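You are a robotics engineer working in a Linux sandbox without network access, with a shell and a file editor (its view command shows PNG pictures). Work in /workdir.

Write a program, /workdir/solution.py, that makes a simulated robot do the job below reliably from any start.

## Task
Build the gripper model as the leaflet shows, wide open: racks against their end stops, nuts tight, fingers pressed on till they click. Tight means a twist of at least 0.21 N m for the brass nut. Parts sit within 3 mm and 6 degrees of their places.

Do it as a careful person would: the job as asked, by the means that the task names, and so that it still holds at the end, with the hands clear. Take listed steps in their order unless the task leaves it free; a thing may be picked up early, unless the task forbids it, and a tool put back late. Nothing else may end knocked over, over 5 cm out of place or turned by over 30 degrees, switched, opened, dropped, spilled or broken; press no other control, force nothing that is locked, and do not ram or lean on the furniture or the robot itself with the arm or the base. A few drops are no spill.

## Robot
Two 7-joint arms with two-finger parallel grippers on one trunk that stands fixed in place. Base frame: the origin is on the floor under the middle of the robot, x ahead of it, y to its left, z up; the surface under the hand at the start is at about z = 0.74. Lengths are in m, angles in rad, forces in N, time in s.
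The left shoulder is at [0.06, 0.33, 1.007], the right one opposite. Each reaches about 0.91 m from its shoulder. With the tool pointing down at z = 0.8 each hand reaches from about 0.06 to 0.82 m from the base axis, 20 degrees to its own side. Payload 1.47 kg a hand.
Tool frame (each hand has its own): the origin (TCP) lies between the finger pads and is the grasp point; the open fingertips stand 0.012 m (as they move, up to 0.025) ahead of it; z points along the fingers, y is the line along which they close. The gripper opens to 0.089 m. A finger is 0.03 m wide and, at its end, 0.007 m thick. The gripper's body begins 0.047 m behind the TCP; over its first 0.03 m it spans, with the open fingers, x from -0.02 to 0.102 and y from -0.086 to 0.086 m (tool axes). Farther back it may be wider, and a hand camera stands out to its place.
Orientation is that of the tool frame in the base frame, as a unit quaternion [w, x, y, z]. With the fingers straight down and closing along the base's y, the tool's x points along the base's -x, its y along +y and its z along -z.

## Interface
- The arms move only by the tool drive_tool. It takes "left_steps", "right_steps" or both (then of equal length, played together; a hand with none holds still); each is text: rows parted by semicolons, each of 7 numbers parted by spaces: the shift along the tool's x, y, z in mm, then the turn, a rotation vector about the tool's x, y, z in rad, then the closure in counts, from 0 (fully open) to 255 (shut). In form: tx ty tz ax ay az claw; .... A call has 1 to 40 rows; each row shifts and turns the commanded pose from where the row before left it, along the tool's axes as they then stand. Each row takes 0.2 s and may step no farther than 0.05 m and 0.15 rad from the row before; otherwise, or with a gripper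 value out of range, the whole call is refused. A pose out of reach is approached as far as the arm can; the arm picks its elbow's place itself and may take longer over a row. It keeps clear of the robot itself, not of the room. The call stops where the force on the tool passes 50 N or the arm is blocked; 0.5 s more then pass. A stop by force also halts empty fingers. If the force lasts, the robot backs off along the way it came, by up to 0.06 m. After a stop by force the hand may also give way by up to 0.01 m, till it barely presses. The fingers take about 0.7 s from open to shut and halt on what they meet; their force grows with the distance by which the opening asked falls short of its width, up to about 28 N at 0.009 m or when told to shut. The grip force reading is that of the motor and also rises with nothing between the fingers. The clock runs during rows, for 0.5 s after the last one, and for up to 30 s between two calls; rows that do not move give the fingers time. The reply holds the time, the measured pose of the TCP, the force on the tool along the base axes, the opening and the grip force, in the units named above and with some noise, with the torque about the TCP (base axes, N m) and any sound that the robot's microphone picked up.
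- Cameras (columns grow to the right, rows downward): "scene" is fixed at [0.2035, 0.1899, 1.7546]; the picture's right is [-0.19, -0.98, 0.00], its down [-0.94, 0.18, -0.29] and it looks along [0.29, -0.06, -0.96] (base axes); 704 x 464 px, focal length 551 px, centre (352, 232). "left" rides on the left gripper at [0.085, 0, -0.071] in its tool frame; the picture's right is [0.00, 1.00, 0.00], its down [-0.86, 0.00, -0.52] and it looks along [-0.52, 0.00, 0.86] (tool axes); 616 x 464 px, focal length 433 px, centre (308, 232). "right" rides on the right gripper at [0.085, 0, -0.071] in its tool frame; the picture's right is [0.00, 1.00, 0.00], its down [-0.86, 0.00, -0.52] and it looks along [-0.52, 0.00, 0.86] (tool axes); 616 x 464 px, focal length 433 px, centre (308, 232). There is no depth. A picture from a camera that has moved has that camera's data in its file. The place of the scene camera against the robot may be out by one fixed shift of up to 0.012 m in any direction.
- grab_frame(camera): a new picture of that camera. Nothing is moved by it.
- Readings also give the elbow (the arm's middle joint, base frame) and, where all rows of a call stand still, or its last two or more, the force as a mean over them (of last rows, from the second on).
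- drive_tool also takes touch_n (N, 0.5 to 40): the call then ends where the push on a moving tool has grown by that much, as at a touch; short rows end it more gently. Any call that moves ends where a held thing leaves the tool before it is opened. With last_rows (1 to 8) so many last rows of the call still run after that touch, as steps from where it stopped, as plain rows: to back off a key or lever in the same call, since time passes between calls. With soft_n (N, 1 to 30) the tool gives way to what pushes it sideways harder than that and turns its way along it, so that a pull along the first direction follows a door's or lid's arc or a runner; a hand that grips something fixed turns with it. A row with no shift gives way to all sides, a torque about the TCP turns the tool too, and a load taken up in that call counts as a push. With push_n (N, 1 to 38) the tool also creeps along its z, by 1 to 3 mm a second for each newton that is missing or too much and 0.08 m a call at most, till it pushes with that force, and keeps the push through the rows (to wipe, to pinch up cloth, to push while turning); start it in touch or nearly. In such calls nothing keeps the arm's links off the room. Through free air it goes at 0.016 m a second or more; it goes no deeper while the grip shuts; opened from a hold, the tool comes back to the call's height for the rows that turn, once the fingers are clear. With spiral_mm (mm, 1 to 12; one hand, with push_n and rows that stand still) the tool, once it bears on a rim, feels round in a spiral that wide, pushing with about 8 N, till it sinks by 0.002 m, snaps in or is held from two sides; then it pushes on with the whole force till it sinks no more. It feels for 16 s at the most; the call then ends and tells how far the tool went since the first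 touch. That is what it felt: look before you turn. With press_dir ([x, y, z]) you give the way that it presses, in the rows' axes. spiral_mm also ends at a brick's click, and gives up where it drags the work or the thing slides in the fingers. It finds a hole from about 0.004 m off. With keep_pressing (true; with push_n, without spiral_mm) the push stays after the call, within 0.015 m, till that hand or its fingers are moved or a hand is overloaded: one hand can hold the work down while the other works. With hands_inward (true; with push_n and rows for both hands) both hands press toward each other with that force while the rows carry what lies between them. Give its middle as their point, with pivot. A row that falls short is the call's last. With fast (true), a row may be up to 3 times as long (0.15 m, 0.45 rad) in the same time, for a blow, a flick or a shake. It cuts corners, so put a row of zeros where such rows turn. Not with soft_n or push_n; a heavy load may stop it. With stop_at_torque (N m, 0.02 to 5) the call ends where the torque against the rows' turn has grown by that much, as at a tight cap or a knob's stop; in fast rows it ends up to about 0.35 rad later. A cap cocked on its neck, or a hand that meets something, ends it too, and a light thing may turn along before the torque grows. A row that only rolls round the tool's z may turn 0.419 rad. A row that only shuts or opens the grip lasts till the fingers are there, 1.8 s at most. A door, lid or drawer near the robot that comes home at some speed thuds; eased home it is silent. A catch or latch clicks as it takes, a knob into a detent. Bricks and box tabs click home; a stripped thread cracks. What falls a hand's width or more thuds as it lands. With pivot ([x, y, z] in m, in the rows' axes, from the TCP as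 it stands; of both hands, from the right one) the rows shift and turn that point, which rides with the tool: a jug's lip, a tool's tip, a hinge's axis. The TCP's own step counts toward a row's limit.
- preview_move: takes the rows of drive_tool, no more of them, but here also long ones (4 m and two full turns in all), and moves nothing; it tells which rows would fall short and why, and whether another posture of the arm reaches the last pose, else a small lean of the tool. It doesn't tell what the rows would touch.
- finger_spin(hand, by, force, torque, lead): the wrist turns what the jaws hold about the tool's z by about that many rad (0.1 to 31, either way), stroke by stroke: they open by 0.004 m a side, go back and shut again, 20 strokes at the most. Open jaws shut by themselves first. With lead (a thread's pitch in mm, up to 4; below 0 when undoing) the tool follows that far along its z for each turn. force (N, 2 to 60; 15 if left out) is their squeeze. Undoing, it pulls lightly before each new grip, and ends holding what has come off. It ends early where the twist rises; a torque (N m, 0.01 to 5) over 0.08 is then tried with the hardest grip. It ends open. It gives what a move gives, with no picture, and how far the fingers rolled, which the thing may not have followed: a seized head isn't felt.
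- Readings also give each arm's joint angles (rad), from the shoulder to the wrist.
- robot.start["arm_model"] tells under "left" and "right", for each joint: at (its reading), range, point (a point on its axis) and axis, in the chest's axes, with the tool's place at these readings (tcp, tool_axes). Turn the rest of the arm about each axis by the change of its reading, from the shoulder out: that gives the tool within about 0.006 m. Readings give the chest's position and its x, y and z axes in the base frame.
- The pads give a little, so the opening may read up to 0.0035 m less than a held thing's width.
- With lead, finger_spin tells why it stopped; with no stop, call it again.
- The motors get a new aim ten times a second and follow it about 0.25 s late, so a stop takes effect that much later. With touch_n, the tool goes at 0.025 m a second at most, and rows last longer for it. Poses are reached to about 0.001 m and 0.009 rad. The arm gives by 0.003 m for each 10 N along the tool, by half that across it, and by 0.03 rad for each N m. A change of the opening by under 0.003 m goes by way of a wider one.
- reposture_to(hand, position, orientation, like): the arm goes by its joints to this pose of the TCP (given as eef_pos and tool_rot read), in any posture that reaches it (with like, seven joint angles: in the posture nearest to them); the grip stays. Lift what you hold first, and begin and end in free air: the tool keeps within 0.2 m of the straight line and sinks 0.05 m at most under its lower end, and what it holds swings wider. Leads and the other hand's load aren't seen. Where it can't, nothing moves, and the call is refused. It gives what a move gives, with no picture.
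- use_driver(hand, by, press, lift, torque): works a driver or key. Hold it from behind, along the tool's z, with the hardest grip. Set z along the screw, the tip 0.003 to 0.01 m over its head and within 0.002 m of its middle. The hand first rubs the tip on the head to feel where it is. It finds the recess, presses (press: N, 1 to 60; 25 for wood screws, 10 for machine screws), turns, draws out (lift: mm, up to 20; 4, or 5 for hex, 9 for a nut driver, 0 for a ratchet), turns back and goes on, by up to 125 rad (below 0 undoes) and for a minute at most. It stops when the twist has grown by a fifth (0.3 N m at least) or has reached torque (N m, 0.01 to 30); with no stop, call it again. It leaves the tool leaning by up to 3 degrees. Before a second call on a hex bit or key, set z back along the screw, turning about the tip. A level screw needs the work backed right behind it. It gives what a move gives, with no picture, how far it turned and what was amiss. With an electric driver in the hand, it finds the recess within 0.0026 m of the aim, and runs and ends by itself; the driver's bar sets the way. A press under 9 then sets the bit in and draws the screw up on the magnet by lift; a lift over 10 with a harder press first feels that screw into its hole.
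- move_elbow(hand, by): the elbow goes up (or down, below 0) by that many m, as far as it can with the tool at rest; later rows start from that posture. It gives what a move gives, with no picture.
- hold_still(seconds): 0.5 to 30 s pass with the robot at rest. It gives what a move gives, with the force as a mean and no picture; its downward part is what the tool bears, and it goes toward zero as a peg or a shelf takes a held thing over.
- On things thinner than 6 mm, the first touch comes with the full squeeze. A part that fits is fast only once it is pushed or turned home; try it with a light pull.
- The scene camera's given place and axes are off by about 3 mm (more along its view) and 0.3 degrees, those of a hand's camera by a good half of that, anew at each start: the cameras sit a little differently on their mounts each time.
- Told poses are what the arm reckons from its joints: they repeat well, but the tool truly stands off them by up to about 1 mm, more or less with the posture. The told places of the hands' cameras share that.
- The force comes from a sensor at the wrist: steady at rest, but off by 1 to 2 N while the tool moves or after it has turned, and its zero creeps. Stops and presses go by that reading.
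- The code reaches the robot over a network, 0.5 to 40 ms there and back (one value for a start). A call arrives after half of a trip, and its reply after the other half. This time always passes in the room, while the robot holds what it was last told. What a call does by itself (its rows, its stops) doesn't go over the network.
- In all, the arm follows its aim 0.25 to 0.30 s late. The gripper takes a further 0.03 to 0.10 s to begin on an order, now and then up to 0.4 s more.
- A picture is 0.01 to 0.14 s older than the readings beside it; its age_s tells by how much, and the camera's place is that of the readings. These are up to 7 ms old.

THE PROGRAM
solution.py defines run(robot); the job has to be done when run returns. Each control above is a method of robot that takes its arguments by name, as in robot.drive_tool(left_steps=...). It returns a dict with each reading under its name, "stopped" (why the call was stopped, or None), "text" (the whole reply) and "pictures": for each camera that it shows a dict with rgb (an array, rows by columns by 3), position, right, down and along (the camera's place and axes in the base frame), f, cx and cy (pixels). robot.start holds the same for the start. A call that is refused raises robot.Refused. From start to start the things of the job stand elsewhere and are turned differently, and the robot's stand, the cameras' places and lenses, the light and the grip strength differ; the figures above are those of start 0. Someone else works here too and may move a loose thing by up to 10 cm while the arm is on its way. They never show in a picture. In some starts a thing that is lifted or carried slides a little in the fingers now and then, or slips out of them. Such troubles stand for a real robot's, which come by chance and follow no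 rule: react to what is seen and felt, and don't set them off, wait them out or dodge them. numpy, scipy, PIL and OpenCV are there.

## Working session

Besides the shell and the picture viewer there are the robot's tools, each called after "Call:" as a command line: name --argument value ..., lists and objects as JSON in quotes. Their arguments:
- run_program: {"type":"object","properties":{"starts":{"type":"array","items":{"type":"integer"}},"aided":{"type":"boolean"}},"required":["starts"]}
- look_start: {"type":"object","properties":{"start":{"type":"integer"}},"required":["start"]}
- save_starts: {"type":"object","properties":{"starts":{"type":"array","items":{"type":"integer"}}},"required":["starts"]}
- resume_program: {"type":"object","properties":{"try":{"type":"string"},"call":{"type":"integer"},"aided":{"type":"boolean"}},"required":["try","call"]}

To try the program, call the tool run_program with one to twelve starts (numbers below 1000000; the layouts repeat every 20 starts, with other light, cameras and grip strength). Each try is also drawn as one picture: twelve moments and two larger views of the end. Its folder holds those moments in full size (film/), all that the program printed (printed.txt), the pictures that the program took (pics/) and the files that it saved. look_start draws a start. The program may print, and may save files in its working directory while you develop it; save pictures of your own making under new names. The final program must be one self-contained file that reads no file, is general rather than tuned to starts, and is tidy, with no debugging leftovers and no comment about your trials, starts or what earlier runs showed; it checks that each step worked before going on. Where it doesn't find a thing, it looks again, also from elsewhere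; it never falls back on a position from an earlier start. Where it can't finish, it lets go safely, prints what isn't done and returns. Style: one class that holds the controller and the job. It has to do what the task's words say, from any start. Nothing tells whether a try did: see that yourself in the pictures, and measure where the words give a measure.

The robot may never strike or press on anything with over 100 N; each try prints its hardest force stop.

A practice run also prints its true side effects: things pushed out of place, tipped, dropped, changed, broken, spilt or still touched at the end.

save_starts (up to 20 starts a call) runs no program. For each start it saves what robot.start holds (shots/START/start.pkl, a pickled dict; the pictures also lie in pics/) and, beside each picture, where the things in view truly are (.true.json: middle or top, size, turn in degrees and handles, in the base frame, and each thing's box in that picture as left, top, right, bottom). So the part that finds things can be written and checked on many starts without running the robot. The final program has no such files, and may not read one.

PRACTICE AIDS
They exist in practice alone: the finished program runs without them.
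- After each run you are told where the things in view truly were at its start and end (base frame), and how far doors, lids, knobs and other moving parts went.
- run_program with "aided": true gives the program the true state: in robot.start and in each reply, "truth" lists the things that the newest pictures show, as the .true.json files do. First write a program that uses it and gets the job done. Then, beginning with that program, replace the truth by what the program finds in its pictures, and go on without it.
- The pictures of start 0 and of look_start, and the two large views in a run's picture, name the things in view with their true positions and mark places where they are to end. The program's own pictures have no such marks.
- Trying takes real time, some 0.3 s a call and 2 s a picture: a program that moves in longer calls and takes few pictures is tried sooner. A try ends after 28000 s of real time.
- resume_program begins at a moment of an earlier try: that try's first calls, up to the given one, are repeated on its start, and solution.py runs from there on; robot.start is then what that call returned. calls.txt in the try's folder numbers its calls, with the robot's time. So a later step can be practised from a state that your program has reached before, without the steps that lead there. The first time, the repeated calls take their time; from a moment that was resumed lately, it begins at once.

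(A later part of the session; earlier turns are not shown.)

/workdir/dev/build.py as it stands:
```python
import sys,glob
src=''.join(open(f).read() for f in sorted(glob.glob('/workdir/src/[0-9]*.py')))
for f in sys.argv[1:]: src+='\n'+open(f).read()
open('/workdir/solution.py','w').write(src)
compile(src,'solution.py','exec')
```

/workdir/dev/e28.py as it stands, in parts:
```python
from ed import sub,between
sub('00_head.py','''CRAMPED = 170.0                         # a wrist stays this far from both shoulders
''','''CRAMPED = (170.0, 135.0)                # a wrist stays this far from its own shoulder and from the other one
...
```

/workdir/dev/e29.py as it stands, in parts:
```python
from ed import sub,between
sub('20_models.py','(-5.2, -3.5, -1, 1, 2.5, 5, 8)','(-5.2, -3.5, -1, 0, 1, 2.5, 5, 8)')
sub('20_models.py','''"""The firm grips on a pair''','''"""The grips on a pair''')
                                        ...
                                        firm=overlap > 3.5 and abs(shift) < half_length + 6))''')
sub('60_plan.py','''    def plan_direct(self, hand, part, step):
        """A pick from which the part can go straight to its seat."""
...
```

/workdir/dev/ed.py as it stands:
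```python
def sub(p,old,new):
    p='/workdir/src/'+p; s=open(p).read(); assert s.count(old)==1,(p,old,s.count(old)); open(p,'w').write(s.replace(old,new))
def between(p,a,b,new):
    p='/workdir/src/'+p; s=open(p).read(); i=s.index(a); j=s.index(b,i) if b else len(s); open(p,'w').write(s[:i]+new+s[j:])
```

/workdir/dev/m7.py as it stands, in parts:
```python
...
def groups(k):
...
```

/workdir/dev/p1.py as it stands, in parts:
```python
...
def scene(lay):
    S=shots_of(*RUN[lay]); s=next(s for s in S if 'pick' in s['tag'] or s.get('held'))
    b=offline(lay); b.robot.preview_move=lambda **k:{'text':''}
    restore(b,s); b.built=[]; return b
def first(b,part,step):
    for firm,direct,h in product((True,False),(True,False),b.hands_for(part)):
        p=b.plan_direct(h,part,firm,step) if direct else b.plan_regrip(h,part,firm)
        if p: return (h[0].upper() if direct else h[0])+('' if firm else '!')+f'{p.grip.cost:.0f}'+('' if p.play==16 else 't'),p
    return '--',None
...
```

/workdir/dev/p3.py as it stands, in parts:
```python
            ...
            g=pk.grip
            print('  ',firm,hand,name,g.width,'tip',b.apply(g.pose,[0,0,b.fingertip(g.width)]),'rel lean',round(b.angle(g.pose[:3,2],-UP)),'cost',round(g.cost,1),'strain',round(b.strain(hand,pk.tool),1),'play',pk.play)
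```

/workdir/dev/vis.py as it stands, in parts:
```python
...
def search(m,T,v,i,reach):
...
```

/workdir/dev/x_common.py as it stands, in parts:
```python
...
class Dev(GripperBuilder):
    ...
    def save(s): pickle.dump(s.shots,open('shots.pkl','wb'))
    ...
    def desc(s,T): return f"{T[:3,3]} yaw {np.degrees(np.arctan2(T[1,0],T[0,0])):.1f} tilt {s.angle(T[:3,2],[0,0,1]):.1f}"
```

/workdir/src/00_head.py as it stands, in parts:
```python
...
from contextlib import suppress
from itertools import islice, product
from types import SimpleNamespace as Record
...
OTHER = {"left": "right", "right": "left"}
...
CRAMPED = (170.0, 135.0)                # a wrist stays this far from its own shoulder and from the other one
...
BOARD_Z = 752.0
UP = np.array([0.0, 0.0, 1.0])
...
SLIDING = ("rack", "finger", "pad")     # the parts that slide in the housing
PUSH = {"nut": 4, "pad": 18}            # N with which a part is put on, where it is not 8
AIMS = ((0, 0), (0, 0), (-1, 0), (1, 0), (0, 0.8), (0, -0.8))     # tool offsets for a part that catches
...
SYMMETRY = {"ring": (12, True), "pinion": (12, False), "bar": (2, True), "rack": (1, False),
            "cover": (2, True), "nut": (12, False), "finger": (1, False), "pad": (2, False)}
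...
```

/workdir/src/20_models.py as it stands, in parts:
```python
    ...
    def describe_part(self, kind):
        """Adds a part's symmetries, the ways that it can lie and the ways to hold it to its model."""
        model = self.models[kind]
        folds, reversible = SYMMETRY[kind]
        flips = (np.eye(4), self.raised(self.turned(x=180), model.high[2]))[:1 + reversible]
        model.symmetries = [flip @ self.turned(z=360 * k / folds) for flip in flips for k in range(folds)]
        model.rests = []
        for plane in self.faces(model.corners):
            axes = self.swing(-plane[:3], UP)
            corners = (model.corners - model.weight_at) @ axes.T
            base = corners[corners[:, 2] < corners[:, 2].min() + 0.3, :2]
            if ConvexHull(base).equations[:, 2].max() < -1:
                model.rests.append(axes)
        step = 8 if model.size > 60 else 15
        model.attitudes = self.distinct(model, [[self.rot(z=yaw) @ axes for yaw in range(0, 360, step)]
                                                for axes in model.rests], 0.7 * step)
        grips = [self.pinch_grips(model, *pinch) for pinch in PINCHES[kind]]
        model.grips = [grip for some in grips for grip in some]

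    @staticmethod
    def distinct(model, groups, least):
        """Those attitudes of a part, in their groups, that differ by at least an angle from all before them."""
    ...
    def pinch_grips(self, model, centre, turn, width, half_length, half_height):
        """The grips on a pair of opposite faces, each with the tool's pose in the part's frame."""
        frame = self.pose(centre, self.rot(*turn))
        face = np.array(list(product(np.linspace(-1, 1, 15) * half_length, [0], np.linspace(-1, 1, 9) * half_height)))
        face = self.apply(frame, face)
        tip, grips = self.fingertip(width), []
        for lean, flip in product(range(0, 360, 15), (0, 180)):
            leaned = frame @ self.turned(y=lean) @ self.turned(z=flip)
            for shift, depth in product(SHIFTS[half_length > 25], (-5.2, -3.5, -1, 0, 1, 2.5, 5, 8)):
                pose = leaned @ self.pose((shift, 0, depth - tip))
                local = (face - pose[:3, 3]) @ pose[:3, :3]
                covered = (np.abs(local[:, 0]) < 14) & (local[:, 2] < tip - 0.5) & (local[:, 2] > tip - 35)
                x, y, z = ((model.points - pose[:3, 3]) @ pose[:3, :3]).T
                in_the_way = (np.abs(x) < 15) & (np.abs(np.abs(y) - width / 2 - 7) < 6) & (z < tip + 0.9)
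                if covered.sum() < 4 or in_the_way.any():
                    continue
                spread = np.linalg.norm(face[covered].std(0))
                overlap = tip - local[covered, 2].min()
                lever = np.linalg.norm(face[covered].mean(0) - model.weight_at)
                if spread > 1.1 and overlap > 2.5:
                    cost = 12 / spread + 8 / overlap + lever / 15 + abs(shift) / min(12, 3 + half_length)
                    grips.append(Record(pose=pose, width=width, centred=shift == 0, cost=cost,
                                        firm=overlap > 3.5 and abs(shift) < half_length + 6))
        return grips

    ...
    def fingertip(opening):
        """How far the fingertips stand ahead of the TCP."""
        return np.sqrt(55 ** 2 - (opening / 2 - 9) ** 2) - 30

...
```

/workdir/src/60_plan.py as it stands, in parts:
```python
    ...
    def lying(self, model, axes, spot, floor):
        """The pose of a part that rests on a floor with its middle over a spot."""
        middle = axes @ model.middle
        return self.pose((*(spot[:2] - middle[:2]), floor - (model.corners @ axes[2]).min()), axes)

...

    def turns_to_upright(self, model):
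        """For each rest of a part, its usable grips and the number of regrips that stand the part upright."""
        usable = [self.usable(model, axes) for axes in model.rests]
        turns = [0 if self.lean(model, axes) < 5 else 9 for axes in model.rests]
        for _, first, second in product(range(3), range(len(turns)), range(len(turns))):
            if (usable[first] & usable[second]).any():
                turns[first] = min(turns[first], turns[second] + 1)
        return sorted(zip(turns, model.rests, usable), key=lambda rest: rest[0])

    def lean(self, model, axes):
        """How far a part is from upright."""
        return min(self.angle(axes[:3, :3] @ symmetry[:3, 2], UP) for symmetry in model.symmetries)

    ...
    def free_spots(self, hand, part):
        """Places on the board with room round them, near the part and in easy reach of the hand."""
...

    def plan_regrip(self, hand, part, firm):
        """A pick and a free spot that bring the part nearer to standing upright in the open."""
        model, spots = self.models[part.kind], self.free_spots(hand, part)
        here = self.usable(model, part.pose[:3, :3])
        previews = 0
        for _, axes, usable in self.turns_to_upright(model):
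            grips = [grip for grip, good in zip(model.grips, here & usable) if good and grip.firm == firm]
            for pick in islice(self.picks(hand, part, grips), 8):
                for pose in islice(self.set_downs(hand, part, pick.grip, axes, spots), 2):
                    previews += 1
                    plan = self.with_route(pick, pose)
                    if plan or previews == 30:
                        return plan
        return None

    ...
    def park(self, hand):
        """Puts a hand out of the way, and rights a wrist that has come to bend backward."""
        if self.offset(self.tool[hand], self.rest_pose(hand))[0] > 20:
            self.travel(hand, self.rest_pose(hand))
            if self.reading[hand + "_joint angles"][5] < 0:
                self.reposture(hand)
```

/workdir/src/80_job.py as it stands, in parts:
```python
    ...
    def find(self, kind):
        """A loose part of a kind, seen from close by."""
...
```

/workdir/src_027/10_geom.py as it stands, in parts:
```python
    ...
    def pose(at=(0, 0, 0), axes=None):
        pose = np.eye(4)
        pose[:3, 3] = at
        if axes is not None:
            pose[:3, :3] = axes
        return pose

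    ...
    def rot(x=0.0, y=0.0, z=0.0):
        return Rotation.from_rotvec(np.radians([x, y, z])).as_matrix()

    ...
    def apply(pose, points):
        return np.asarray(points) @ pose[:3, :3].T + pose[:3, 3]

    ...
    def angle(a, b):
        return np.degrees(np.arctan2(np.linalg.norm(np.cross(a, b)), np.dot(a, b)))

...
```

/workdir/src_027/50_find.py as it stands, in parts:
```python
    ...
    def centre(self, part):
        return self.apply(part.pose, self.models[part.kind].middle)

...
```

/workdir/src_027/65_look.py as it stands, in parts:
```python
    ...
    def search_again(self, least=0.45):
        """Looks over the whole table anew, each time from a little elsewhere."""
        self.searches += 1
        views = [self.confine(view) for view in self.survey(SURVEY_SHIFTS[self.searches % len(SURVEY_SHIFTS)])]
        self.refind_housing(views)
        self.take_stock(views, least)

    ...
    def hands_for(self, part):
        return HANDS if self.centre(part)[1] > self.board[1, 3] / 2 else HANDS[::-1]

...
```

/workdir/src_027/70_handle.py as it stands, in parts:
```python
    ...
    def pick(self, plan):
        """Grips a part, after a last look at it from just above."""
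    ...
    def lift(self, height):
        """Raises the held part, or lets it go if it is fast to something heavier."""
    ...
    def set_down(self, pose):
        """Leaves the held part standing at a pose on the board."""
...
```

```bash
cd /workdir/dev; python3 - <<'EOF'
from ed import sub
sub('20_models.py','firm=overlap > 3.5 and abs(shift) < half_length + 6))','firm=overlap > 3.5 and abs(shift) < min(half_length + 6, 40)))')
EOF
grep -E "inspect (left|right) pinion|direct|regrip|gripped|Trying" ../runs/022_start64/printed.txt | sed -n 3,14p; cat > p4.py <<'EOF'
from p1 import *
for lay,kind in ((4,'pinion'),(1,'pinion'),(11,'bar'),(18,'bar'),(6,'pad'),(17,'pad'),(1,'finger')):
    b=scene(lay); m=b.models[kind]
    for part in [p for p in b.loose if p.kind==kind]:
      step=next(s for s in b.to_do if s.kind==kind); b.built=b.to_do[:b.to_do.index(step)]
      print(lay,kind,b.desc(part.pose))
      for k in range(4):
        w,p=first(b,part,step)
        if not p: print('   none'); break
        g=p.grip
        print('  ',w,g.width,'tip',b.apply(g.pose,[0,0,b.fingertip(g.width)]),'rel lean',round(b.angle(g.pose[:3,2],-UP)),'lean',round(b.angle(p.tool[:3,2],-UP)),'->',b.desc(p.goal))
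        if w[0].isupper(): break
        part.pose=p.goal
      b.loose=[q for q in b.loose if q is not part]
EOF
timeout 550 python3 p4.py
```

```text
[193] inspect right pinion 0.78 0.75 [ 584.94 -155.82  753.1 ] yaw -3.8 tilt 0.0
[193] direct right [0.  0.  1.5] 40.4 16 lean 0 to [424.93  49.88 805.76] yaw -30.8 tilt 0.1
[205] gripped 40.3 of 40.4 off [-0.09 -0.29  0.67] [0.1 0.2 0. ]
[231] direct left [0.  0.  4.5] 20 16 lean 0 to [381.28  50.42 814.41] yaw 89.8 tilt 179.7
[240] gripped 19.9 of 20 off [ 0.66 -0.2   0.3 ] [ 0.5 -0.2  0.4]
[268] direct right [0.  0.  5.5] 20 16 lean 0 to [468.23  49.9  798.05] yaw 90.0 tilt 0.3
[279] gripped 19.9 of 20 off [-0.05  0.75 -0.37] [ 0.3 -0.1  0.1]
[308] direct left [ 0.   0.  18.5] 18 16 lean 0 to [424.57  -1.77 799.33] yaw 89.9 tilt 0.4
[317] gripped 17.9 of 18 off [0.89 0.02 0.13] [ 0.   0.1 -0.4]
[346] direct right [ 0.   0.  18.5] 18 16 lean 0 to [424.65 101.95 798.05] yaw -90.0 tilt 0.6
[357] gripped 17.9 of 18 off [-0.26  0.1  -0.57] [-0.1 -0.2  0.1]
[385] direct right [0.  0.  6.5] 48 16 lean 0 to [424.71  49.95 822.65] yaw 179.8 tilt 179.7
4 pinion [ 584.53 -156.47  759.13] yaw -64.0 tilt 175.8
   r10 40.4 tip [0. 0. 5.] rel lean 180 lean 4 -> [ 359.36 -110.3   768.1 ] yaw 26.3 tilt 180.0
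   r6 40.4 tip [ 0.  0. 12.] rel lean 180 lean 0 -> [ 359.36 -110.3   768.1 ] yaw 26.3 tilt 180.0
   r6 40.4 tip [ 0.  0. 12.] rel lean 180 lean 0 -> [ 359.36 -110.3   768.1 ] yaw 26.3 tilt 180.0
   r6 40.4 tip [ 0.  0. 12.] rel lean 180 lean 0 -> [ 359.36 -110.3   768.1 ] yaw 26.3 tilt 180.0
1 pinion [ 557.64 -278.26  749.43] yaw 3.6 tilt 24.4
   r12 40.4 tip [5.85 1.57 4.59] rel lean 15 lean 11 -> [ 370.96 -119.29  752.  ] yaw 60.0 tilt 0.0
   R8 40.4 tip [0.  0.  1.5] rel lean 0 lean 0 -> [485.43  48.91 805.83] yaw 39.0 tilt 0.1
11 bar [ 503.6  -240.66  739.86] yaw 4.5 tilt 0.0
   R!5 20 tip [-0.   0.  13.2] rel lean 0 lean 0 -> [331.93 100.56 797.83] yaw 89.7 tilt 0.1
11 bar [548.7  261.19 751.6 ] yaw 67.5 tilt 0.0
   L3 20 tip [0.  0.  5.5] rel lean 0 lean 0 -> [331.93 100.56 797.83] yaw 89.7 tilt 0.1
18 bar [ 648.44 -276.48  751.84] yaw 86.1 tilt 11.1
   R3 20 tip [0.  0.  5.5] rel lean 0 lean 11 -> [479.14 -53.83 797.68] yaw -5.5 tilt 0.1
18 bar [718.84 278.91 749.99] yaw 92.4 tilt 90.0
   l5 16 tip [-15.59   9.     8.  ] rel lean 90 lean 30 -> [465.43 214.63 807.1 ] yaw 130.0 tilt 90.0
   l2 20 tip [-0.5   0.    7.13] rel lean 30 lean 60 -> [459.26 209.46 752.  ] yaw 120.0 tilt 0.0
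   L3 20 tip [0.  0.  5.5] rel lean 0 lean 0 -> [479.14 -53.83 797.68] yaw 174.5 tilt 0.1
6 pad [485.81 155.43 773.43] yaw 26.3 tilt 180.0
   l3t 14 tip [0.   1.75 7.97] rel lean 150 lean 30 -> [480.11 174.98 762.9 ] yaw 60.0 tilt 90.0
   l3t 14 tip [ 0.    3.03 12.75] rel lean 60 lean 30 -> [489.59 169.51 752.  ] yaw 60.0 tilt 0.0
   L2 14 tip [0. 0. 3.] rel lean 0 lean 0 -> [420.99   0.98 857.78] yaw 86.3 tilt 0.2
6 pad [232.43  67.2  750.64] yaw 150.1 tilt 90.0
   l5 22 tip [ 6.95  0.03 11.  ] rel lean 90 lean 30 -> [317.87 122.96 758.9 ] yaw 50.0 tilt 90.0
   l2 22 tip [-5.  0. 11.] rel lean 90 lean 0 -> [311.38 119.21 758.9 ] yaw 10.0 tilt 90.0
   l4 22 tip [5.7  0.   8.87] rel lean 30 lean 60 -> [309.48 130.   752.  ] yaw -140.0 tilt 0.0
   L2 14 tip [0. 0. 3.] rel lean 0 lean 0 -> [420.99   0.98 857.78] yaw -93.7 tilt 0.2
17 pad [ 393.45 -297.52  762.24] yaw 98.5 tilt 180.0
   r3 14 tip [0.   1.75 7.97] rel lean 150 lean 30 -> [ 453.93 -160.33  762.9 ] yaw 180.0 tilt 90.0
   r3 14 tip [ 0.    3.03 12.75] rel lean 60 lean 30 -> [ 453.93 -149.38  752.  ] yaw 180.0 tilt 0.0
   R2 14 tip [0. 0. 3.] rel lean 0 lean 0 -> [419.71  93.39 857.41] yaw -177.0 tilt 0.3
17 pad [332.76 269.48 740.08] yaw 127.3 tilt 0.0
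   L3 14 tip [-0.  -0.  14.5] rel lean 0 lean 0 -> [419.71  93.39 857.41] yaw 3.0 tilt 0.3
1 finger [372.52 334.58 751.88] yaw 171.9 tilt 90.0
   l4 42 tip [-0.   -3.87 12.7 ] rel lean 60 lean 30 -> [324.29 240.49 752.  ] yaw 0.0 tilt 0.0
   L3 22 tip [-3.  0.  3.] rel lean 0 lean 0 -> [492.44   6.86 823.76] yaw 99.7 tilt 0.1
1 finger [ 363.5  -260.25  752.59] yaw -83.9 tilt 0.0
   R3 22 tip [-3.  0.  3.] rel lean 0 lean 0 -> [492.44   6.86 823.76] yaw 99.7 tilt 0.1
```

```bash
cd /workdir/dev; cat > p5.py <<'EOF'
from p1 import *
b=scene(5)
for kind in SYMMETRY:
    m=b.models[kind]; allg=m.grips
    a=[(round(b.lean(m,ax)),t,int(u.sum())) for t,ax,u in b.turns_to_upright(m)]
    m.grips=[g for g in allg if g.firm]
    f=[(round(b.lean(m,ax)),t,int(u.sum())) for t,ax,u in b.turns_to_upright(m)]
    print(kind,len(allg),len(m.grips)); print('  all ',sorted(set(a))); print('  firm',sorted(set(f)))
    m.grips=allg
EOF
timeout 550 python3 p5.py; grep -hE "slipped|has moved|not on its seat" ../runs/0[12]*/printed.txt | sort | uniq -c;  grep -lE "slipped" ../runs/0[12]*/printed.txt
```

```text
ring 6576 3686
  all  [(0, 0, 444), (0, 0, 450), (90, 9, 144)]
  firm [(0, 0, 156), (0, 0, 162), (90, 9, 50), (90, 9, 51), (90, 9, 52)]
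pinion 7100 3740
  all  [(0, 0, 864), (180, 9, 1608)]
  firm [(0, 0, 312), (180, 9, 924)]
bar 3148 2640
  all  [(0, 0, 224), (90, 1, 999), (90, 2, 292)]
  firm [(0, 0, 182), (90, 1, 891), (90, 2, 256)]
rack 1432 1416
  all  [(0, 0, 726), (90, 1, 20), (90, 1, 26), (90, 1, 591), (145, 2, 343)]
  firm [(0, 0, 714), (90, 1, 20), (90, 1, 26), (90, 1, 586), (145, 2, 340)]
cover 1256 1020
  all  [(0, 0, 96), (90, 1, 396), (90, 9, 0)]
  firm [(0, 0, 60), (90, 1, 352), (90, 9, 0)]
nut 9072 5112
  all  [(0, 0, 1884), (90, 1, 496), (180, 2, 960)]
  firm [(0, 0, 972), (90, 1, 254), (180, 9, 420)]
finger 5716 4888
  all  [(0, 0, 1302), (90, 1, 444), (90, 1, 880), (90, 1, 1204), (135, 2, 1187)]
  firm [(0, 0, 1042), (90, 1, 444), (90, 1, 752), (90, 1, 940), (135, 2, 928)]
pad 5704 5688
  all  [(0, 0, 900), (90, 1, 596), (90, 1, 892), (180, 2, 892)]
  firm [(0, 0, 900), (90, 1, 588), (90, 1, 892), (180, 2, 892)]
      1 Trying again: the bar has moved.
      3 Trying again: the nut has moved.
      1 Trying again: the pad has moved.
      2 Trying again: the rack has moved.
```

```bash
cd /workdir; grep -hE "^Trying|^Stopped|Error|lost|slip" runs/0[12]*/printed.txt | cut -c1-110 | sort | uniq -c | sort -rn | head -40; echo; grep -E "free \[" runs/02[2356]*/printed.txt | awk '{print}' | python3 -c "
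import sys,re
import numpy as np
for l in sys.stdin:
    m=re.search(r'hold \[(.*?)\] ([\d.]+) free \[(.*?)\] \[(.*?)\] ([\d.]+)',l)
    a,s,f,r,t=m.groups(); a=np.array(a.split(),float); f=np.array(f.split(),float); r=np.array(r.split(),float)
    if (float(t)>float(s)+.1 and float(t)>.3 and (np.abs(f).max()>2.5 or np.abs(r).max()>3)) or (float(s)>.35 and np.linalg.norm(a)>2.2): print(l.strip()[5:170])
"
```

```text
     13 Trying again: injected drop.
      9 Trying again: the right hand fell short of its goal.
      7 Trying again: there is no good grip on the ring.
      6 Trying again: there is no good grip on the bar.
      5 Trying again: the pad does not go onto its seat.
      5 Trying again: the fingers did not close well on the pinion.
      4 Trying again: the fingers met something on their way to the bar.
      3 Trying again: the nut is stuck.
      3 Trying again: the nut has moved.
      3 Trying again: the nut did not run down its stud.
      3 Trying again: the fingers did not close well on the nut.
      2 Trying again: the right hand was stopped in row 6 (right hand): the held thing left the tool; the commanded po
      2 Trying again: the rack has moved.
      2 Trying again: the left hand was stopped in row 7 (left hand): the held thing left the tool; the commanded pose
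      2 Trying again: the left hand fell short of its goal.
      2 Trying again: injected nut loss.
      1 [951] INJECT nut lost
      1 [714] INJECT nut lost
      1 Trying again: the right hand was stopped in row 10 (right hand): the force on the tool passed its limit at 51 
      1 Trying again: the right hand was stopped in row 1 (right hand): the held thing left the tool; the commanded po
      1 Trying again: the pad is stuck.
      1 Trying again: the pad is not in its place.
      1 Trying again: the pad has moved.
      1 Trying again: the left hand was stopped in row 9 (left hand): the held thing left the tool; the commanded pose
      1 Trying again: the left hand was stopped in row 3 (left hand): the held thing left the tool; the commanded pose
      1 Trying again: the left hand was stopped in row 13 (left hand): the held thing left the tool; the commanded pos
      1 Trying again: the left hand was stopped in row 11 (left hand): the held thing left the tool; the commanded pos
      1 Trying again: the left hand was stopped in row 1 (left hand): the held thing left the tool; the commanded pose
      1 Trying again: the housing is not where it was.
      1 Trying again: the fingers met something on their way to the cover.
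      1 Trying again: the bar has moved.
      1 Trying again: it found no way there; nothing moved.
      1 Stopped: there is no good grip on the ring. Not done: ring, pinion, bar, bar, rack, rack, cover, nut, nut, fin
      1 Stopped: the right hand fell short of its goal. Not done: nut, finger, finger, pad, pad.
      1 Stopped: the pad does not go onto its seat. Not fitted: pad, pad.
      1 Stopped: the left hand fell short of its goal. Not done: nut, nut, finger, finger, pad, pad.
      1 Stopped: the bar could not be fitted. Not fitted: bar, rack, rack, cover, nut, nut, finger, finger, pad, pad.
      1 RuntimeError: the right hand fell short of its goal
      1 RuntimeError: the fingers did not close well on the pinion
      1     raise RuntimeError(f"the {hand} hand fell short of its goal")

022_start72/printed.txt:[966] hold [-0.68  0.   -0.13] 0.08 free [-0.02 -0.25  4.26] [-0.    3.15  0.04] 0.65
022_start81/printed.txt:[1028] hold [ 0.64 -0.16 -0.34] 0.04 free [3.19 0.18 0.51] [ 0.   -0.06  0.08] 0.75
022_start81/printed.txt:[1442] hold [ 0.86  0.21 -1.3 ] 0.27 free [0.35 0.02 2.58] [ 0.02  0.72 -0.18] 0.75
022_start81/printed.txt:[1481] hold [ 0.83 -0.15 -0.21] 0.51 free [ 2.13 -0.19 -0.35] [-0.01  4.98  0.16] 0.65
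022_start81/printed.txt:[1590] hold [-1.03 -0.22 -0.11] 0.34 free [-4.71  0.13  2.8 ] [ 0.01 -5.18 -0.22] 0.65
023_start66/printed.txt:[1238] hold [-1.33  0.36  0.88] 0.27 free [-3.4   0.41  1.94] [-0.   -3.74  0.24] 0.58
023_start69/printed.txt:[828] hold [ 1.74 -0.75  0.14] 0.28 free [-1.34 -0.21  4.59] [-0.04  1.19  0.45] 0.65
023_start69/printed.txt:[1008] hold [-0.87  0.06  0.48] 0.08 free [-2.59  0.07 -0.93] [ 0.   -0.58 -0.08] 0.48
023_start76/printed.txt:[822] hold [-1.17  0.02  0.56] 0.37 free [-1.75  0.    0.17] [-0.04 -3.54 -0.56] 0.75
023_start76/printed.txt:[896] hold [ 0.92 -0.55 -0.97] 0.37 free [ 3.35 -0.61  0.67] [-0.    6.48  0.29] 0.64
023_start76/printed.txt:[1015] hold [ 1.36  0.28 -0.52] 0.23 free [-1.35  0.34  4.81] [ 0.    4.03 -0.03] 0.51
025_start71/printed.txt:[150] hold [0.05 0.04 2.4 ] 0.76 free [-0.42  0.04  2.92] [ 0.   -0.08  0.  ] 0.78
025_start71/printed.txt:[515] hold [-2.45  0.12  0.67] 0.71 free [-2.39  0.12  0.64] [ 0.01  0.18 -0.04] 0.72
025_start74/printed.txt:[901] hold [-0.55 -0.    0.53] 0.35 free [-2.9  -0.    2.33] [-0.   -0.98  0.04] 0.49
026_start77/printed.txt:[376] hold [ 0.69 -0.01 -1.66] 0.37 free [-0.99  0.04 -0.57] [-0.12 -3.44  0.69] 0.59
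026_start83/printed.txt:[1312] hold [ 0.37  0.28 -0.92] 0.68 free [-0.09  0.26  2.23] [0.   8.09 0.04] 0.8
```

```bash
cd /workdir; for f in $(grep -lE "left the tool" runs/0[12]*/printed.txt); do echo "$f"; awk '/inspect|direct|regrip/{if($2=="inspect")last=$4} /left the tool/{print "   slipped:",last; want=last} /inspect/{if(want!="" && $4==want){print "      found:",$0; want=""}}' $f | cut -c1-130; done
```

```text
runs/016_start43/printed.txt
   slipped: rack
      found: [509] inspect left rack 0.77 0.74 [406.25 316.43 752.33] yaw 85.2 tilt 0.1
   slipped: nut
      found: [752] inspect left nut 0.75 0.81 [302.12 390.02 740.4 ] yaw -4.6 tilt 0.0
runs/017_start60/printed.txt
   slipped: bar
      found: [385] inspect left bar 0.51 0.68 [305.16 201.97 749.28] yaw 95.2 tilt 90.1
runs/020_start67/printed.txt
   slipped: 
runs/022_start62/printed.txt
   slipped: finger
      found: [935] inspect left finger 0.75 0.77 [508.02 361.86 752.19] yaw 110.0 tilt 0.0
runs/022_start72/printed.txt
   slipped: bar
      found: [345] inspect right bar 0.83 0.83 [669.2  -41.73 753.22] yaw 66.8 tilt 0.1
runs/022_start81/printed.txt
   slipped: cover
      found: [698] inspect left cover 0.52 0.4 [343.12  89.42 751.32] yaw 134.1 tilt 0.0
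   slipped: pad
      found: [1674] inspect left pad 0.7 0.74 [438.89 194.04 752.27] yaw 52.1 tilt 0.0
runs/025_start71/printed.txt
   slipped: bar
      found: [337] inspect left bar 0.78 0.85 [544.12 265.38 752.64] yaw 60.7 tilt 0.1
runs/025_start77/printed.txt
   slipped: nut
      found: [795] inspect left nut 0.59 0.74 [440.19 176.53 826.06] yaw 17.3 tilt 0.6
   slipped: nut
      found: [962] inspect left nut 0.57 0.76 [435.07 189.27 826.01] yaw 16.7 tilt 0.8
```

```bash
cd /workdir/dev; cat > e30.py <<'EOF'
from ed import sub,between
sub('20_models.py','''                    grips.append(Record(pose=pose, width=width, centred=shift == 0, cost=cost,
                                        firm=overlap > 3.5 and abs(shift) < min(half_length + 6, 40)))''','''                    firm = overlap > 3.5 and abs(shift) < min(half_length + 6, 40)
                    grips.append(Record(pose=pose, width=width, centred=shift == 0, firm=firm,
                                        cost=cost if firm else cost + 4))''')
sub('20_models.py','''        model.grips = [grip for some in grips for grip in some]
''','''        model.grips = [grip for some in grips for grip in some]
        slants = [self.rot(y=60) @ self.rot(z=yaw) for yaw in range(0, 360, 15) if kind in TOPPLING]
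        model.stages = self.stages(model, slants)
''')
sub('00_head.py','''PUSH = {''','''TOPPLING = ("ring", "pinion")           # the parts that tip onto their underside when set down aslant
PUSH = {''')
between('60_plan.py','    def turns_to_upright(','    def lean(','''    def stages(self, model, slants):
        """The attitudes to set a part down in, each with the regrips still needed and its usable grips."""
        attitudes = model.rests + slants
        usable = [self.usable(model, axes) for axes in attitudes]
        turns = [0 if self.lean(model, axes) < 5 else 9 for axes in model.rests] + [1] * len(slants)
        for _, first, second in product(range(3), range(len(turns)), range(len(turns))):
            if (usable[first] & usable[second]).any():
                turns[first] = min(turns[first], turns[second] + 1)
        return sorted(zip(turns, attitudes, usable), key=lambda stage: stage[0])

''')
between('60_plan.py','    def plan_regrip(','            for pick in islice(','''    def plan_regrip(self, hand, part, firm):
        """A pick and a free spot that bring the part nearer to standing upright in the open.

        Either only firm grips on the shortest way there count, or else all grips and ways.
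        """
        model, spots = self.models[part.kind], self.free_spots(hand, part)
        here = self.usable(model, part.pose[:3, :3])
        stages = [(turns, axes, here & usable) for turns, axes, usable in model.stages if (here & usable).any()]
        previews = 0
        for turns, axes, usable in stages:
            grips = [grip for grip in compress(model.grips, usable)
                     if not firm or (grip.firm and turns == stages[0][0])]
''')
sub('00_head.py','import islice, product','import compress, islice, product')
EOF
python3 e30.py; cat > p6.py <<'EOF'
# every rest of every part on the open board: does the planner get it to its seat?
from p1 import *
t0=time.time(); b=scene(5); print('init',time.time()-t0)
rng=np.random.default_rng(1); loose=list(b.loose)
for kind in sys.argv[1:]:
    m=b.models[kind]; step=next(s for s in b.to_do if s.kind==kind); b.built=b.to_do[:b.to_do.index(step)]
    for rest in m.attitudes:
      for rep in range(2):
        part=Record(kind=kind,pose=b.lying(m,b.rot(z=rng.uniform(0,360))@rest[0],b.apply(b.board,[rng.uniform(-80,80),230*(-1)**rep,0]),BOARD_Z)); b.loose=[part]
        out=[]; t0=time.time(); l0=round(b.lean(m,part.pose))
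        for k in range(5):
            w,p=first(b,part,step)
            if not p: out.append('NONE'); break
            out.append(f'{w}>{b.lean(m,p.goal):.0f}')
            if w[0].isupper(): break
            part.pose=p.goal
            if abs(b.lean(m,p.goal)-60)<1: part.pose=b.lying(m,np.eye(3),b.centre(part),BOARD_Z)
        print(kind,l0,' '.join(out),round(time.time()-t0,1),flush=True)
EOF
(timeout 570 python3 p6.py ring pinion nut cover bar > /tmp/p1a.txt 2>&1 &) ; timeout 570 python3 p6.py rack finger pad > /tmp/p1b.txt 2>&1; sleep 25; cat /tmp/p1a.txt /tmp/p1b.txt
```

```text
init 4.148029088973999
ring 90 l6>60 L8>0 5.6
ring 90 r6>60 R8>0 5.6
ring 0 L8>0 1.9
ring 0 R8>0 1.9
pinion 0 L8>0 1.0
pinion 0 R8>0 1.0
pinion 180 l6>180 l6>180 l6>180 l6>180 l6>180 10.3
pinion 180 r6>180 r6>180 r6>180 r6>180 r6>180 10.1
init 4.183581829071045
rack 90 l!7>90 l11>0 L5>0 0.4
rack 90 r11>0 R5>0 0.2
rack 90 l4>0 L5>0 0.2
rack 90 r4>0 R5>0 0.2
rack 145 l5>90 l4>0 L5>0 0.3
rack 145 r5>90 r4>0 R5>0 0.3
rack 0 L5>0 0.1
rack 0 R5>0 0.1
rack 90 l8>0 L5>0 0.2
rack 90 r8>0 R5>0 0.2
finger 90 l2>0 L3>0 0.5
finger 90 r3>0 R3>0 0.4
finger 135 l2>90 l2>0 L3>0 0.8
finger 135 r2>90 r3>0 R3>0 0.8
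finger 90 l4>0 L3>0 0.4
finger 90 r4>0 R3>0 0.4
finger 0 L3>0 0.2
finger 0 R3>0 0.2
finger 90 l4>0 L3>0 0.4
finger 90 r4>0 R3>0 0.4
finger 90 l3>0 L3>0 0.4
finger 90 r3>0 R3>0 0.4
pad 90 l4>0 L2>0 0.8
pad 90 r4>0 R2>0 0.8
pad 90 l3>0 L2>0 0.8
pad 90 r3>0 R2>0 0.8
pad 0 L2>0 0.3
pad 0 R2>0 0.3
pad 180 l4>90 l4>0 L2>0 1.3
pad 180 r4>90 r4>0 R2>0 1.3
```

```bash
cd /workdir/dev; pkill -f p6.py; cat > p7.py <<'EOF'
from p1 import *
b=scene(5); m=b.models['pinion']
down=[ax for ax in m.rests if b.lean(m,ax)>170][0]; here=b.usable(m,down)
print(m.weight_at)
for t in (60,63,66,68,70,72,74):
    u=np.any([b.usable(m,b.rot(y=t)@b.rot(z=y)) for y in range(0,360,15)],0)&here
    gs=[g for g,o in zip(m.grips,u) if o]
    print(t,len(gs),sum(g.firm for g in gs),sorted({(g.width,round(g.cost,1),round(b.angle(g.pose[:3,2],UP))) for g in gs},key=lambda x:x[1])[:4])
EOF
python3 p7.py; cat /tmp/p1a.txt
```

```text
[-0.   -0.    5.48]
60 0 0 []
63 0 0 []
66 0 0 []
68 0 0 []
70 36 24 [(40.4, np.float64(8.7), 45), (40.4, np.float64(11.4), 45), (40.4, np.float64(18.0), 45)]
72 36 24 [(40.4, np.float64(8.7), 45), (40.4, np.float64(11.4), 45), (40.4, np.float64(18.0), 45)]
74 48 24 [(40.4, np.float64(8.7), 45), (40.4, np.float64(11.4), 45), (40.4, np.float64(18.0), 45), (40.4, np.float64(18.5), 60)]
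init 4.148029088973999
ring 90 l6>60 L8>0 5.6
ring 90 r6>60 R8>0 5.6
ring 0 L8>0 1.9
ring 0 R8>0 1.9
pinion 0 L8>0 1.0
pinion 0 R8>0 1.0
pinion 180 l6>180 l6>180 l6>180 l6>180 l6>180 10.3
pinion 180 r6>180 r6>180 r6>180 r6>180 r6>180 10.1
nut 90 l6>0 L4>0 1.4
nut 90 r5>0 R4>0 1.3
nut 0 L4>0 0.4
nut 0 R4>0 0.4
nut 180 l!15>90 l5>0 L4>0 2.4
nut 180 r!15>90 r5>0 R4>0 2.3
cover 90 l5>0 L3>0 0.4
cover 90 r10>0 R3>0 0.3
cover 90 NONE 0.3
cover 90 NONE 0.3
cover 0 L3>0 0.1
cover 0 R3>0 0.1
cover 0 L3>0 0.1
cover 0 R3>0 0.1
bar 90 l2>0 L3>0 0.7
bar 90 r5>0 R3>0 0.7
bar 90 l2>90 l3>0 L3>0 1.2
bar 90 r2>90 r5>0 R3>0 1.2
bar 0 L3>0 0.2
bar 0 R3>0 0.2
bar 0 L3>0 0.2
bar 0 R3>0 0.2
```

```bash
cd /workdir/dev; python3 - <<'EOF'
from ed import sub
sub('00_head.py','''TOPPLING = ("ring", "pinion")           # the parts that tip onto their underside when set down aslant''','''TOPPLES = {"ring": 60, "pinion": 70}    # a part set down at this slant tips onto its underside''')
sub('20_models.py','[self.rot(y=60) @ self.rot(z=yaw) for yaw in range(0, 360, 15) if kind in TOPPLING]','[self.rot(y=TOPPLES[kind]) @ self.rot(z=yaw) for yaw in range(0, 360, 15) if kind in TOPPLES]')
EOF
timeout 300 python3 p6.py pinion
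cat > x_flip.py <<'EOF'
class Flip(Dev):
    def set_up(s):
        super().set_up()
        m=s.models['pinion']; keep=m.stages
        sl=[s.rot(y=110)@s.rot(z=y) for y in range(0,360,15)]
        m.stages=[(0,a,s.usable(m,a)) for a in sl]
        part=s.find('pinion')
        for h in s.hands_for(part):
            s.park(OTHER[h]); plan=s.plan_regrip(h,part,False)
            if plan: break
        if plan:
            s.say('FLIP',plan.hand,s.desc(plan.goal)); s.pick(plan); s.lift(20); s.set_down(plan.goal)
        else: s.say('no flip plan')
        m.stages=keep
        s.to_do=s.to_do[:STEPS]
        s.search_again()
STEPS=3
def run(robot):
    b=Flip(robot)
    try: b.run()
    finally: b.save()
EOF
cat > p8.py <<'EOF'
from p1 import *
b=scene(5); m=b.models['pinion']; part=[p for p in b.loose if p.kind=='pinion'][0]
for t in (100,105,110):
    m.stages=[(0,a,b.usable(m,a)) for a in [b.rot(y=t)@b.rot(z=y) for y in range(0,360,15)]]
    p=b.plan_regrip('right',part,False); print(t,p and (b.desc(p.goal),p.grip.cost,p.grip.width))
EOF
python3 p8.py
```

```text
init 4.586288690567017
pinion 0 L8>0 1.1
pinion 0 R8>0 1.1
pinion 180 l9>70 l12>0 L8>0 5.3
pinion 180 r9>70 r12>0 R8>0 5.4
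100 ('[ 389.33 -255.85  773.51] yaw -113.3 tilt 100.0', np.float64(16.629972917083695), 16)
105 None
110 None
```

```bash
cd /workdir; sed -i 's/y=110/y=100/' dev/x_flip.py; python3 dev/build.py dev/x_common.py dev/x_flip.py
```

```text
(no output)
```

Call:
run_program --starts '[43,45]' --aided true

```text
start 43: the program ran to its end; ended at 686 s after 478 calls; force stops 2, the hardest at 55 N; side effects: none; picture: runs/028_start43/film.png
truly, at the start (base frame, m): gripper housing middle [0.338, 0.076, 0.791], turned 90.0 degrees; thrust ring middle [0.216, 0.357, 0.744], turned 28.0 degrees; pinion middle [0.303, -0.173, 0.76], turned -35.0 degrees; cover plate middle [0.525, 0.017, 0.756], turned -28.0 degrees; guide bar middle [0.471, 0.241, 0.76], turned -151.0 degrees; gear rack middle [0.422, 0.358, 0.77], turned 85.0 degrees; finger pad middle [0.221, 0.076, 0.747], turned 19.0 degrees; guide bar middle [0.548, -0.231, 0.76], turned 3.0 degrees; gear rack middle [0.428, -0.149, 0.77], turned -79.0 degrees; finger pad middle [0.218, -0.046, 0.751], turned 58.0 degrees; brass nut middle [0.302, 0.39, 0.747], turned -154.0 degrees; gripper finger middle [0.345, 0.25, 0.777], turned 99.0 degrees; brass nut middle [0.238, -0.218, 0.75], turned 104.0 degrees; gripper finger middle [0.366, -0.257, 0.777], turned 21.0 degrees; gripper kit board middle [0.4, 0.05, 0.746], turned -90.0 degrees; gripper leaflet middle [0.711, 0.063, 0.873], turned -88.0 degrees
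truly, at the end (base frame, m): gripper housing middle [0.338, 0.076, 0.791], turned 90.0 degrees; thrust ring middle [0.338, 0.076, 0.802], turned -85.0 degrees; pinion middle [0.338, 0.076, 0.814], turned 148.0 degrees; cover plate middle [0.525, 0.017, 0.756], turned -28.0 degrees; guide bar middle [0.478, 0.237, 0.76], turned -146.0 degrees; gear rack middle [0.422, 0.358, 0.77], turned 85.0 degrees; finger pad middle [0.221, 0.076, 0.747], turned 19.0 degrees; guide bar middle [0.295, 0.076, 0.806], turned 90.0 degrees; gear rack middle [0.425, -0.146, 0.77], turned -80.0 degrees; finger pad middle [0.218, -0.046, 0.751], turned 58.0 degrees; brass nut middle [0.302, 0.39, 0.747], turned -154.0 degrees; gripper finger middle [0.345, 0.25, 0.777], turned 99.0 degrees; brass nut middle [0.238, -0.218, 0.75], turned 104.0 degrees; gripper finger middle [0.366, -0.258, 0.777], turned 21.0 degrees; yellow plug middle [0.477, 0.427, 0.746], turned -11.0 degrees; yellow lead middle [0.495, 0.545, 0.742]

[565] direct right [0.  0.  1.5] 40.4 16 lean 0 to [337.95  75.41 805.93] yaw 88.9 tilt 0.3
[572] pre [0.2 0.1] 0.56
[576] gripped 40.3 of 40.4 off [ 0.3  -1.28 -0.38] [-0.3  0.1  0.2]
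Trying again: the right hand was stopped in row 7 (right hand): the held thing left the tool; the commanded pose is now the measured one.
[610] housing [337.8  76.1 798. ] yaw 90.1 tilt 0.0 0.77 0.53
[610] stock [('bar', 0.81), ('pinion', 0.73)] missing []
[623] inspect right pinion 0.73 0.7 [ 315.94 -159.16  752.45] yaw 18.4 tilt 0.0
[623] direct right [0.  0.  1.5] 40.4 16 lean 0 to [337.95  75.41 805.93] yaw 88.9 tilt 0.3
[628] pre [0.1 0.1] 0.55
[632] gripped 40.3 of 40.4 off [-0.11 -0.22 -0.14] [0.1 0.  0.1]
[639] hold [-0.24 -0.14 -0.57] 0.5 free [-0.12 -0.15 -0.65] [0.01 0.35 0.16] 0.5
[639] track [-0.03  0.98 -0.18] [338.69  76.11 798.12] yaw 90.2 tilt 0.1 0.53 1
[640] hold [-0.12  0.19 -0.53] 0.5 free [-0.25  0.19 -0.56] [ 0.   -0.73  0.12] 0.51
[640] track [0.06 0.17 0.22] [338.76  76.27 797.9 ] yaw 90.2 tilt 0.0 0.5 1
[642] hover [0.   0.17 0.76]
[644] sink 8 [-0.    0.57  0.76] [-0.3 -0.4  0.8] [0.01, -0.03, -0.01] ['stops so far: 2, the hardest at 55 N']
[647] track [-0.13 -0.    0.3 ] [338.85  76.18 797.59] yaw 90.3 tilt 0.1 0.51 1
[647] measure pinion [ 0.04 -0.15  8.01] yaw -1.1 tilt 0.0 [0.52]
[647] slide pinion 0.0
The pinion is in its place.
[656] inspect right bar 0.81 0.84 [ 548.7  -231.43  752.95] yaw 3.5 tilt 0.0
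[656] direct right [0.  0.  5.5] 20 16 lean 0 to [295.25  75.99 797.59] yaw 90.3 tilt 0.1
[660] pre [0.1 0. ] 0.89
[663] gripped 19.8 of 20 off [ 0.01 -0.17  0.05] [0.2 0.1 0.2]
[671] hold [ 0.52 -0.22  2.5 ] 0.86 free [ 0.56 -0.22  2.49] [-0.    0.22 -0.22] 0.87
[671] track [ 0.29  0.28 -0.42] [339.12  76.47 798.01] yaw 90.3 tilt 0.2 0.6 1
[672] hold [-0.11 -0.2   0.14] 0.88 free [-0.1  -0.2   0.12] [-0.    0.04 -0.1 ] 0.88
[672] track [ 0.09 -0.07 -0.01] [339.05  76.56 798.03] yaw 90.2 tilt 0.4 0.58 1
[673] hover [0.04 0.04 0.56]
[677] sink 8 [0.2  0.06 0.66] [0.2 0.2 0.4] [-0.03, 0.04, 0.01] ['stops so far: 2, the hardest at 55 N']
[680] track [-0.12  0.2   0.01] [339.26  76.44 798.01] yaw 90.2 tilt 0.5 0.49 1
[680] measure bar [-0.58 43.45  0.01] yaw -0.1 tilt 0.0 [0.78]
[680] slide bar -0.0
The bar is in its place.
[680] track [ 0.11 -0.1  -0.05] [339.16  76.55 798.06] yaw 90.2 tilt 0.5 0.54 1
[680] measure pinion [-0.37 -0.33  8.01] yaw -2.3 tilt 0.0 [0.51]
[680] slide pinion -0.0
The pinion is in its place.
The gripper model is built.

start 45: the program ran to its end; ended at 169 s after 96 calls; force stops 0; side effects: none; picture: runs/028_start45/film.png
truly, at the start (base frame, m): gripper housing middle [0.307, -0.022, 0.791], turned 70.0 degrees; thrust ring middle [0.248, 0.305, 0.744], turned 125.0 degrees; pinion middle [0.369, -0.22, 0.76], turned 77.0 degrees; cover plate middle [0.508, -0.05, 0.756], turned -2.0 degrees; guide bar middle [0.513, 0.043, 0.76], turned 16.0 degrees; gear rack middle [0.427, 0.268, 0.77], turned 65.0 degrees; finger pad middle [0.564, 0.147, 0.751], turned 153.0 degrees; guide bar middle [0.414, -0.155, 0.76], turned 179.0 degrees; gear rack middle [0.471, -0.297, 0.77], turned -108.0 degrees; finger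 pad middle [0.56, -0.303, 0.751], turned -12.0 degrees; brass nut middle [0.3, 0.15, 0.759], turned 32.0 degrees; gripper finger middle [0.361, 0.211, 0.777], turned -95.0 degrees; brass nut middle [0.266, -0.273, 0.759], turned 39.0 degrees; gripper finger middle [0.348, -0.344, 0.777], turned -99.0 degrees; gripper kit board middle [0.4, -0.05, 0.746], turned -90.0 degrees; yellow plug middle [0.477, 0.327, 0.746], turned -11.0 degrees
truly, at the end (base frame, m): gripper housing middle [0.307, -0.022, 0.791], turned 70.0 degrees; thrust ring middle [0.248, 0.305, 0.744], turned 125.0 degrees; pinion middle [0.429, -0.219, 0.76], turned 77.0 degrees; cover plate middle [0.508, -0.05, 0.756], turned -2.0 degrees; guide bar middle [0.513, 0.043, 0.76], turned 16.0 degrees; gear rack middle [0.427, 0.268, 0.77], turned 65.0 degrees; finger pad middle [0.564, 0.147, 0.751], turned 153.0 degrees; guide bar middle [0.414, -0.155, 0.76], turned 179.0 degrees; gear rack middle [0.471, -0.297, 0.77], turned -108.0 degrees; finger pad middle [0.56, -0.303, 0.751], turned -12.0 degrees; brass nut middle [0.3, 0.15, 0.759], turned 32.0 degrees; gripper finger middle [0.361, 0.211, 0.777], turned -95.0 degrees; brass nut middle [0.266, -0.273, 0.759], turned 39.0 degrees; gripper finger middle [0.348, -0.344, 0.777], turned -99.0 degrees; yellow lead middle [0.495, 0.445, 0.742]; yellow plug middle [0.477, 0.327, 0.746], turned -11.0 degrees
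[22] board [399.37 -49.55 752.  ] yaw -0.0 tilt 0.0 0.78 0.47
[45] edge -196 leaflet [602.  14. 740.] yaw 0.0 tilt 0.0 0.91
[45] housing [307.41 -20.52 798.  ] yaw 69.7 tilt 0.0 0.78 0.46
[64] calibrated right [307.28 -21.61 797.77] yaw 69.6 tilt 0.2 [ 1.01 -0.69 -0.74 -0.15  0.1   0.16] [0.72, 0.62, 0.66, 0.58, 0.55]
[90] calibrated left [307.82 -21.67 797.79] yaw 69.6 tilt 0.1 [-0.25 -0.26  0.3  -0.03  0.08  0.15] [0.69, 0.62, 0.57, 0.55, 0.48]
[127] inspect left ring 0.7 0.72 [249.2  304.77 739.94] yaw -2.2 tilt 0.0
[139] inspect right pad 0.62 0.64 [ 559.89 -302.83  740.17] yaw 168.1 tilt 0.0
[139] stock [('cover', 0.85), ('bar', 0.84), ('bar', 0.81), ('pinion', 0.76), ('finger', 0.76), ('rack', 0.72), ('nut', 0.7), ('finger', 0.7), ('nut', 0.69), ('rack', 0.66), ('pad', 0.64), ('ring', 0.72), ('pad', 0.64)] missing []
[148] inspect right pinion 0.76 0.7 [ 369.27 -219.82  752.08] yaw 17.0 tilt 0.0
[148] FLIP right [ 390.21 -254.49  773.51] yaw -113.3 tilt 100.0
[155] pre [0.1 0.2] 0.0
Stopped: the pinion has moved. Not done: ring, pinion, bar, bar, rack, rack, cover, nut, nut, finger, finger, pad, pad.
[158] SHORT 332 [ 300. -470. 1060.] yaw 30.0 tilt 180.0 [ 278.5 -200.3  867. ] yaw -12.7 tilt 120.3 [1.574, -0.682, -0.244, 3.163, -1.311, 1.297, 2.47] 103 time_s: 158.2
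left_eef_pos: [0.3013, 0.4712, 1.0583]
left_tool_rot: [0.002, 0.966, -0.258, -0.001]
left_wrist_force: [-1.8, 3.0, 2.4]
left_torque: [-0.48, -0.27, 0.0]
left_width: 0.0887
left_grasp_force: 0.2
left_joint angles: [-0.799, -0.702, 0.187, 2.368, 0.122, 1.47, -1.19]
left_elbow: [-0.0371, 
[160] SHORT 332 [ 300. -470. 1060.] yaw 30.0 tilt 180.0 [ 279.1 -200.9  867.2] yaw -11.8 tilt 120.6 [1.688, -0.724, -0.377, 3.164, -1.358, 1.374, 2.466] 102 time_s: 160.2
left_eef_pos: [0.3013, 0.4712, 1.0584]
left_tool_rot: [0.002, 0.966, -0.258, -0.001]
left_wrist_force: [-1.6, 2.9, 2.4]
left_torque: [-0.47, -0.24, 0.0]
left_width: 0.0887
left_grasp_force: 0.1
left_joint angles: [-0.799, -0.702, 0.187, 2.367, 0.122, 1.47, -1.19]
left_elbow: [-0.0371, 
[162] SHORT 330 [ 300. -470. 1060.] yaw 30.0 tilt 180.0 [ 279.4 -201.8  868. ] yaw -11.4 tilt 120.8 [1.763, -0.754, -0.463, 3.159, -1.375, 1.435, 2.463] 102 time_s: 162.1
left_eef_pos: [0.3014, 0.4713, 1.0582]
left_tool_rot: [0.002, 0.966, -0.258, -0.001]
left_wrist_force: [-1.7, 3.1, 2.4]
left_torque: [-0.5, -0.25, 0.0]
left_width: 0.0887
left_grasp_force: 0.1
left_joint angles: [-0.799, -0.7, 0.187, 2.367, 0.122, 1.47, -1.19]
left_elbow: [-0.0371, 0.2
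```

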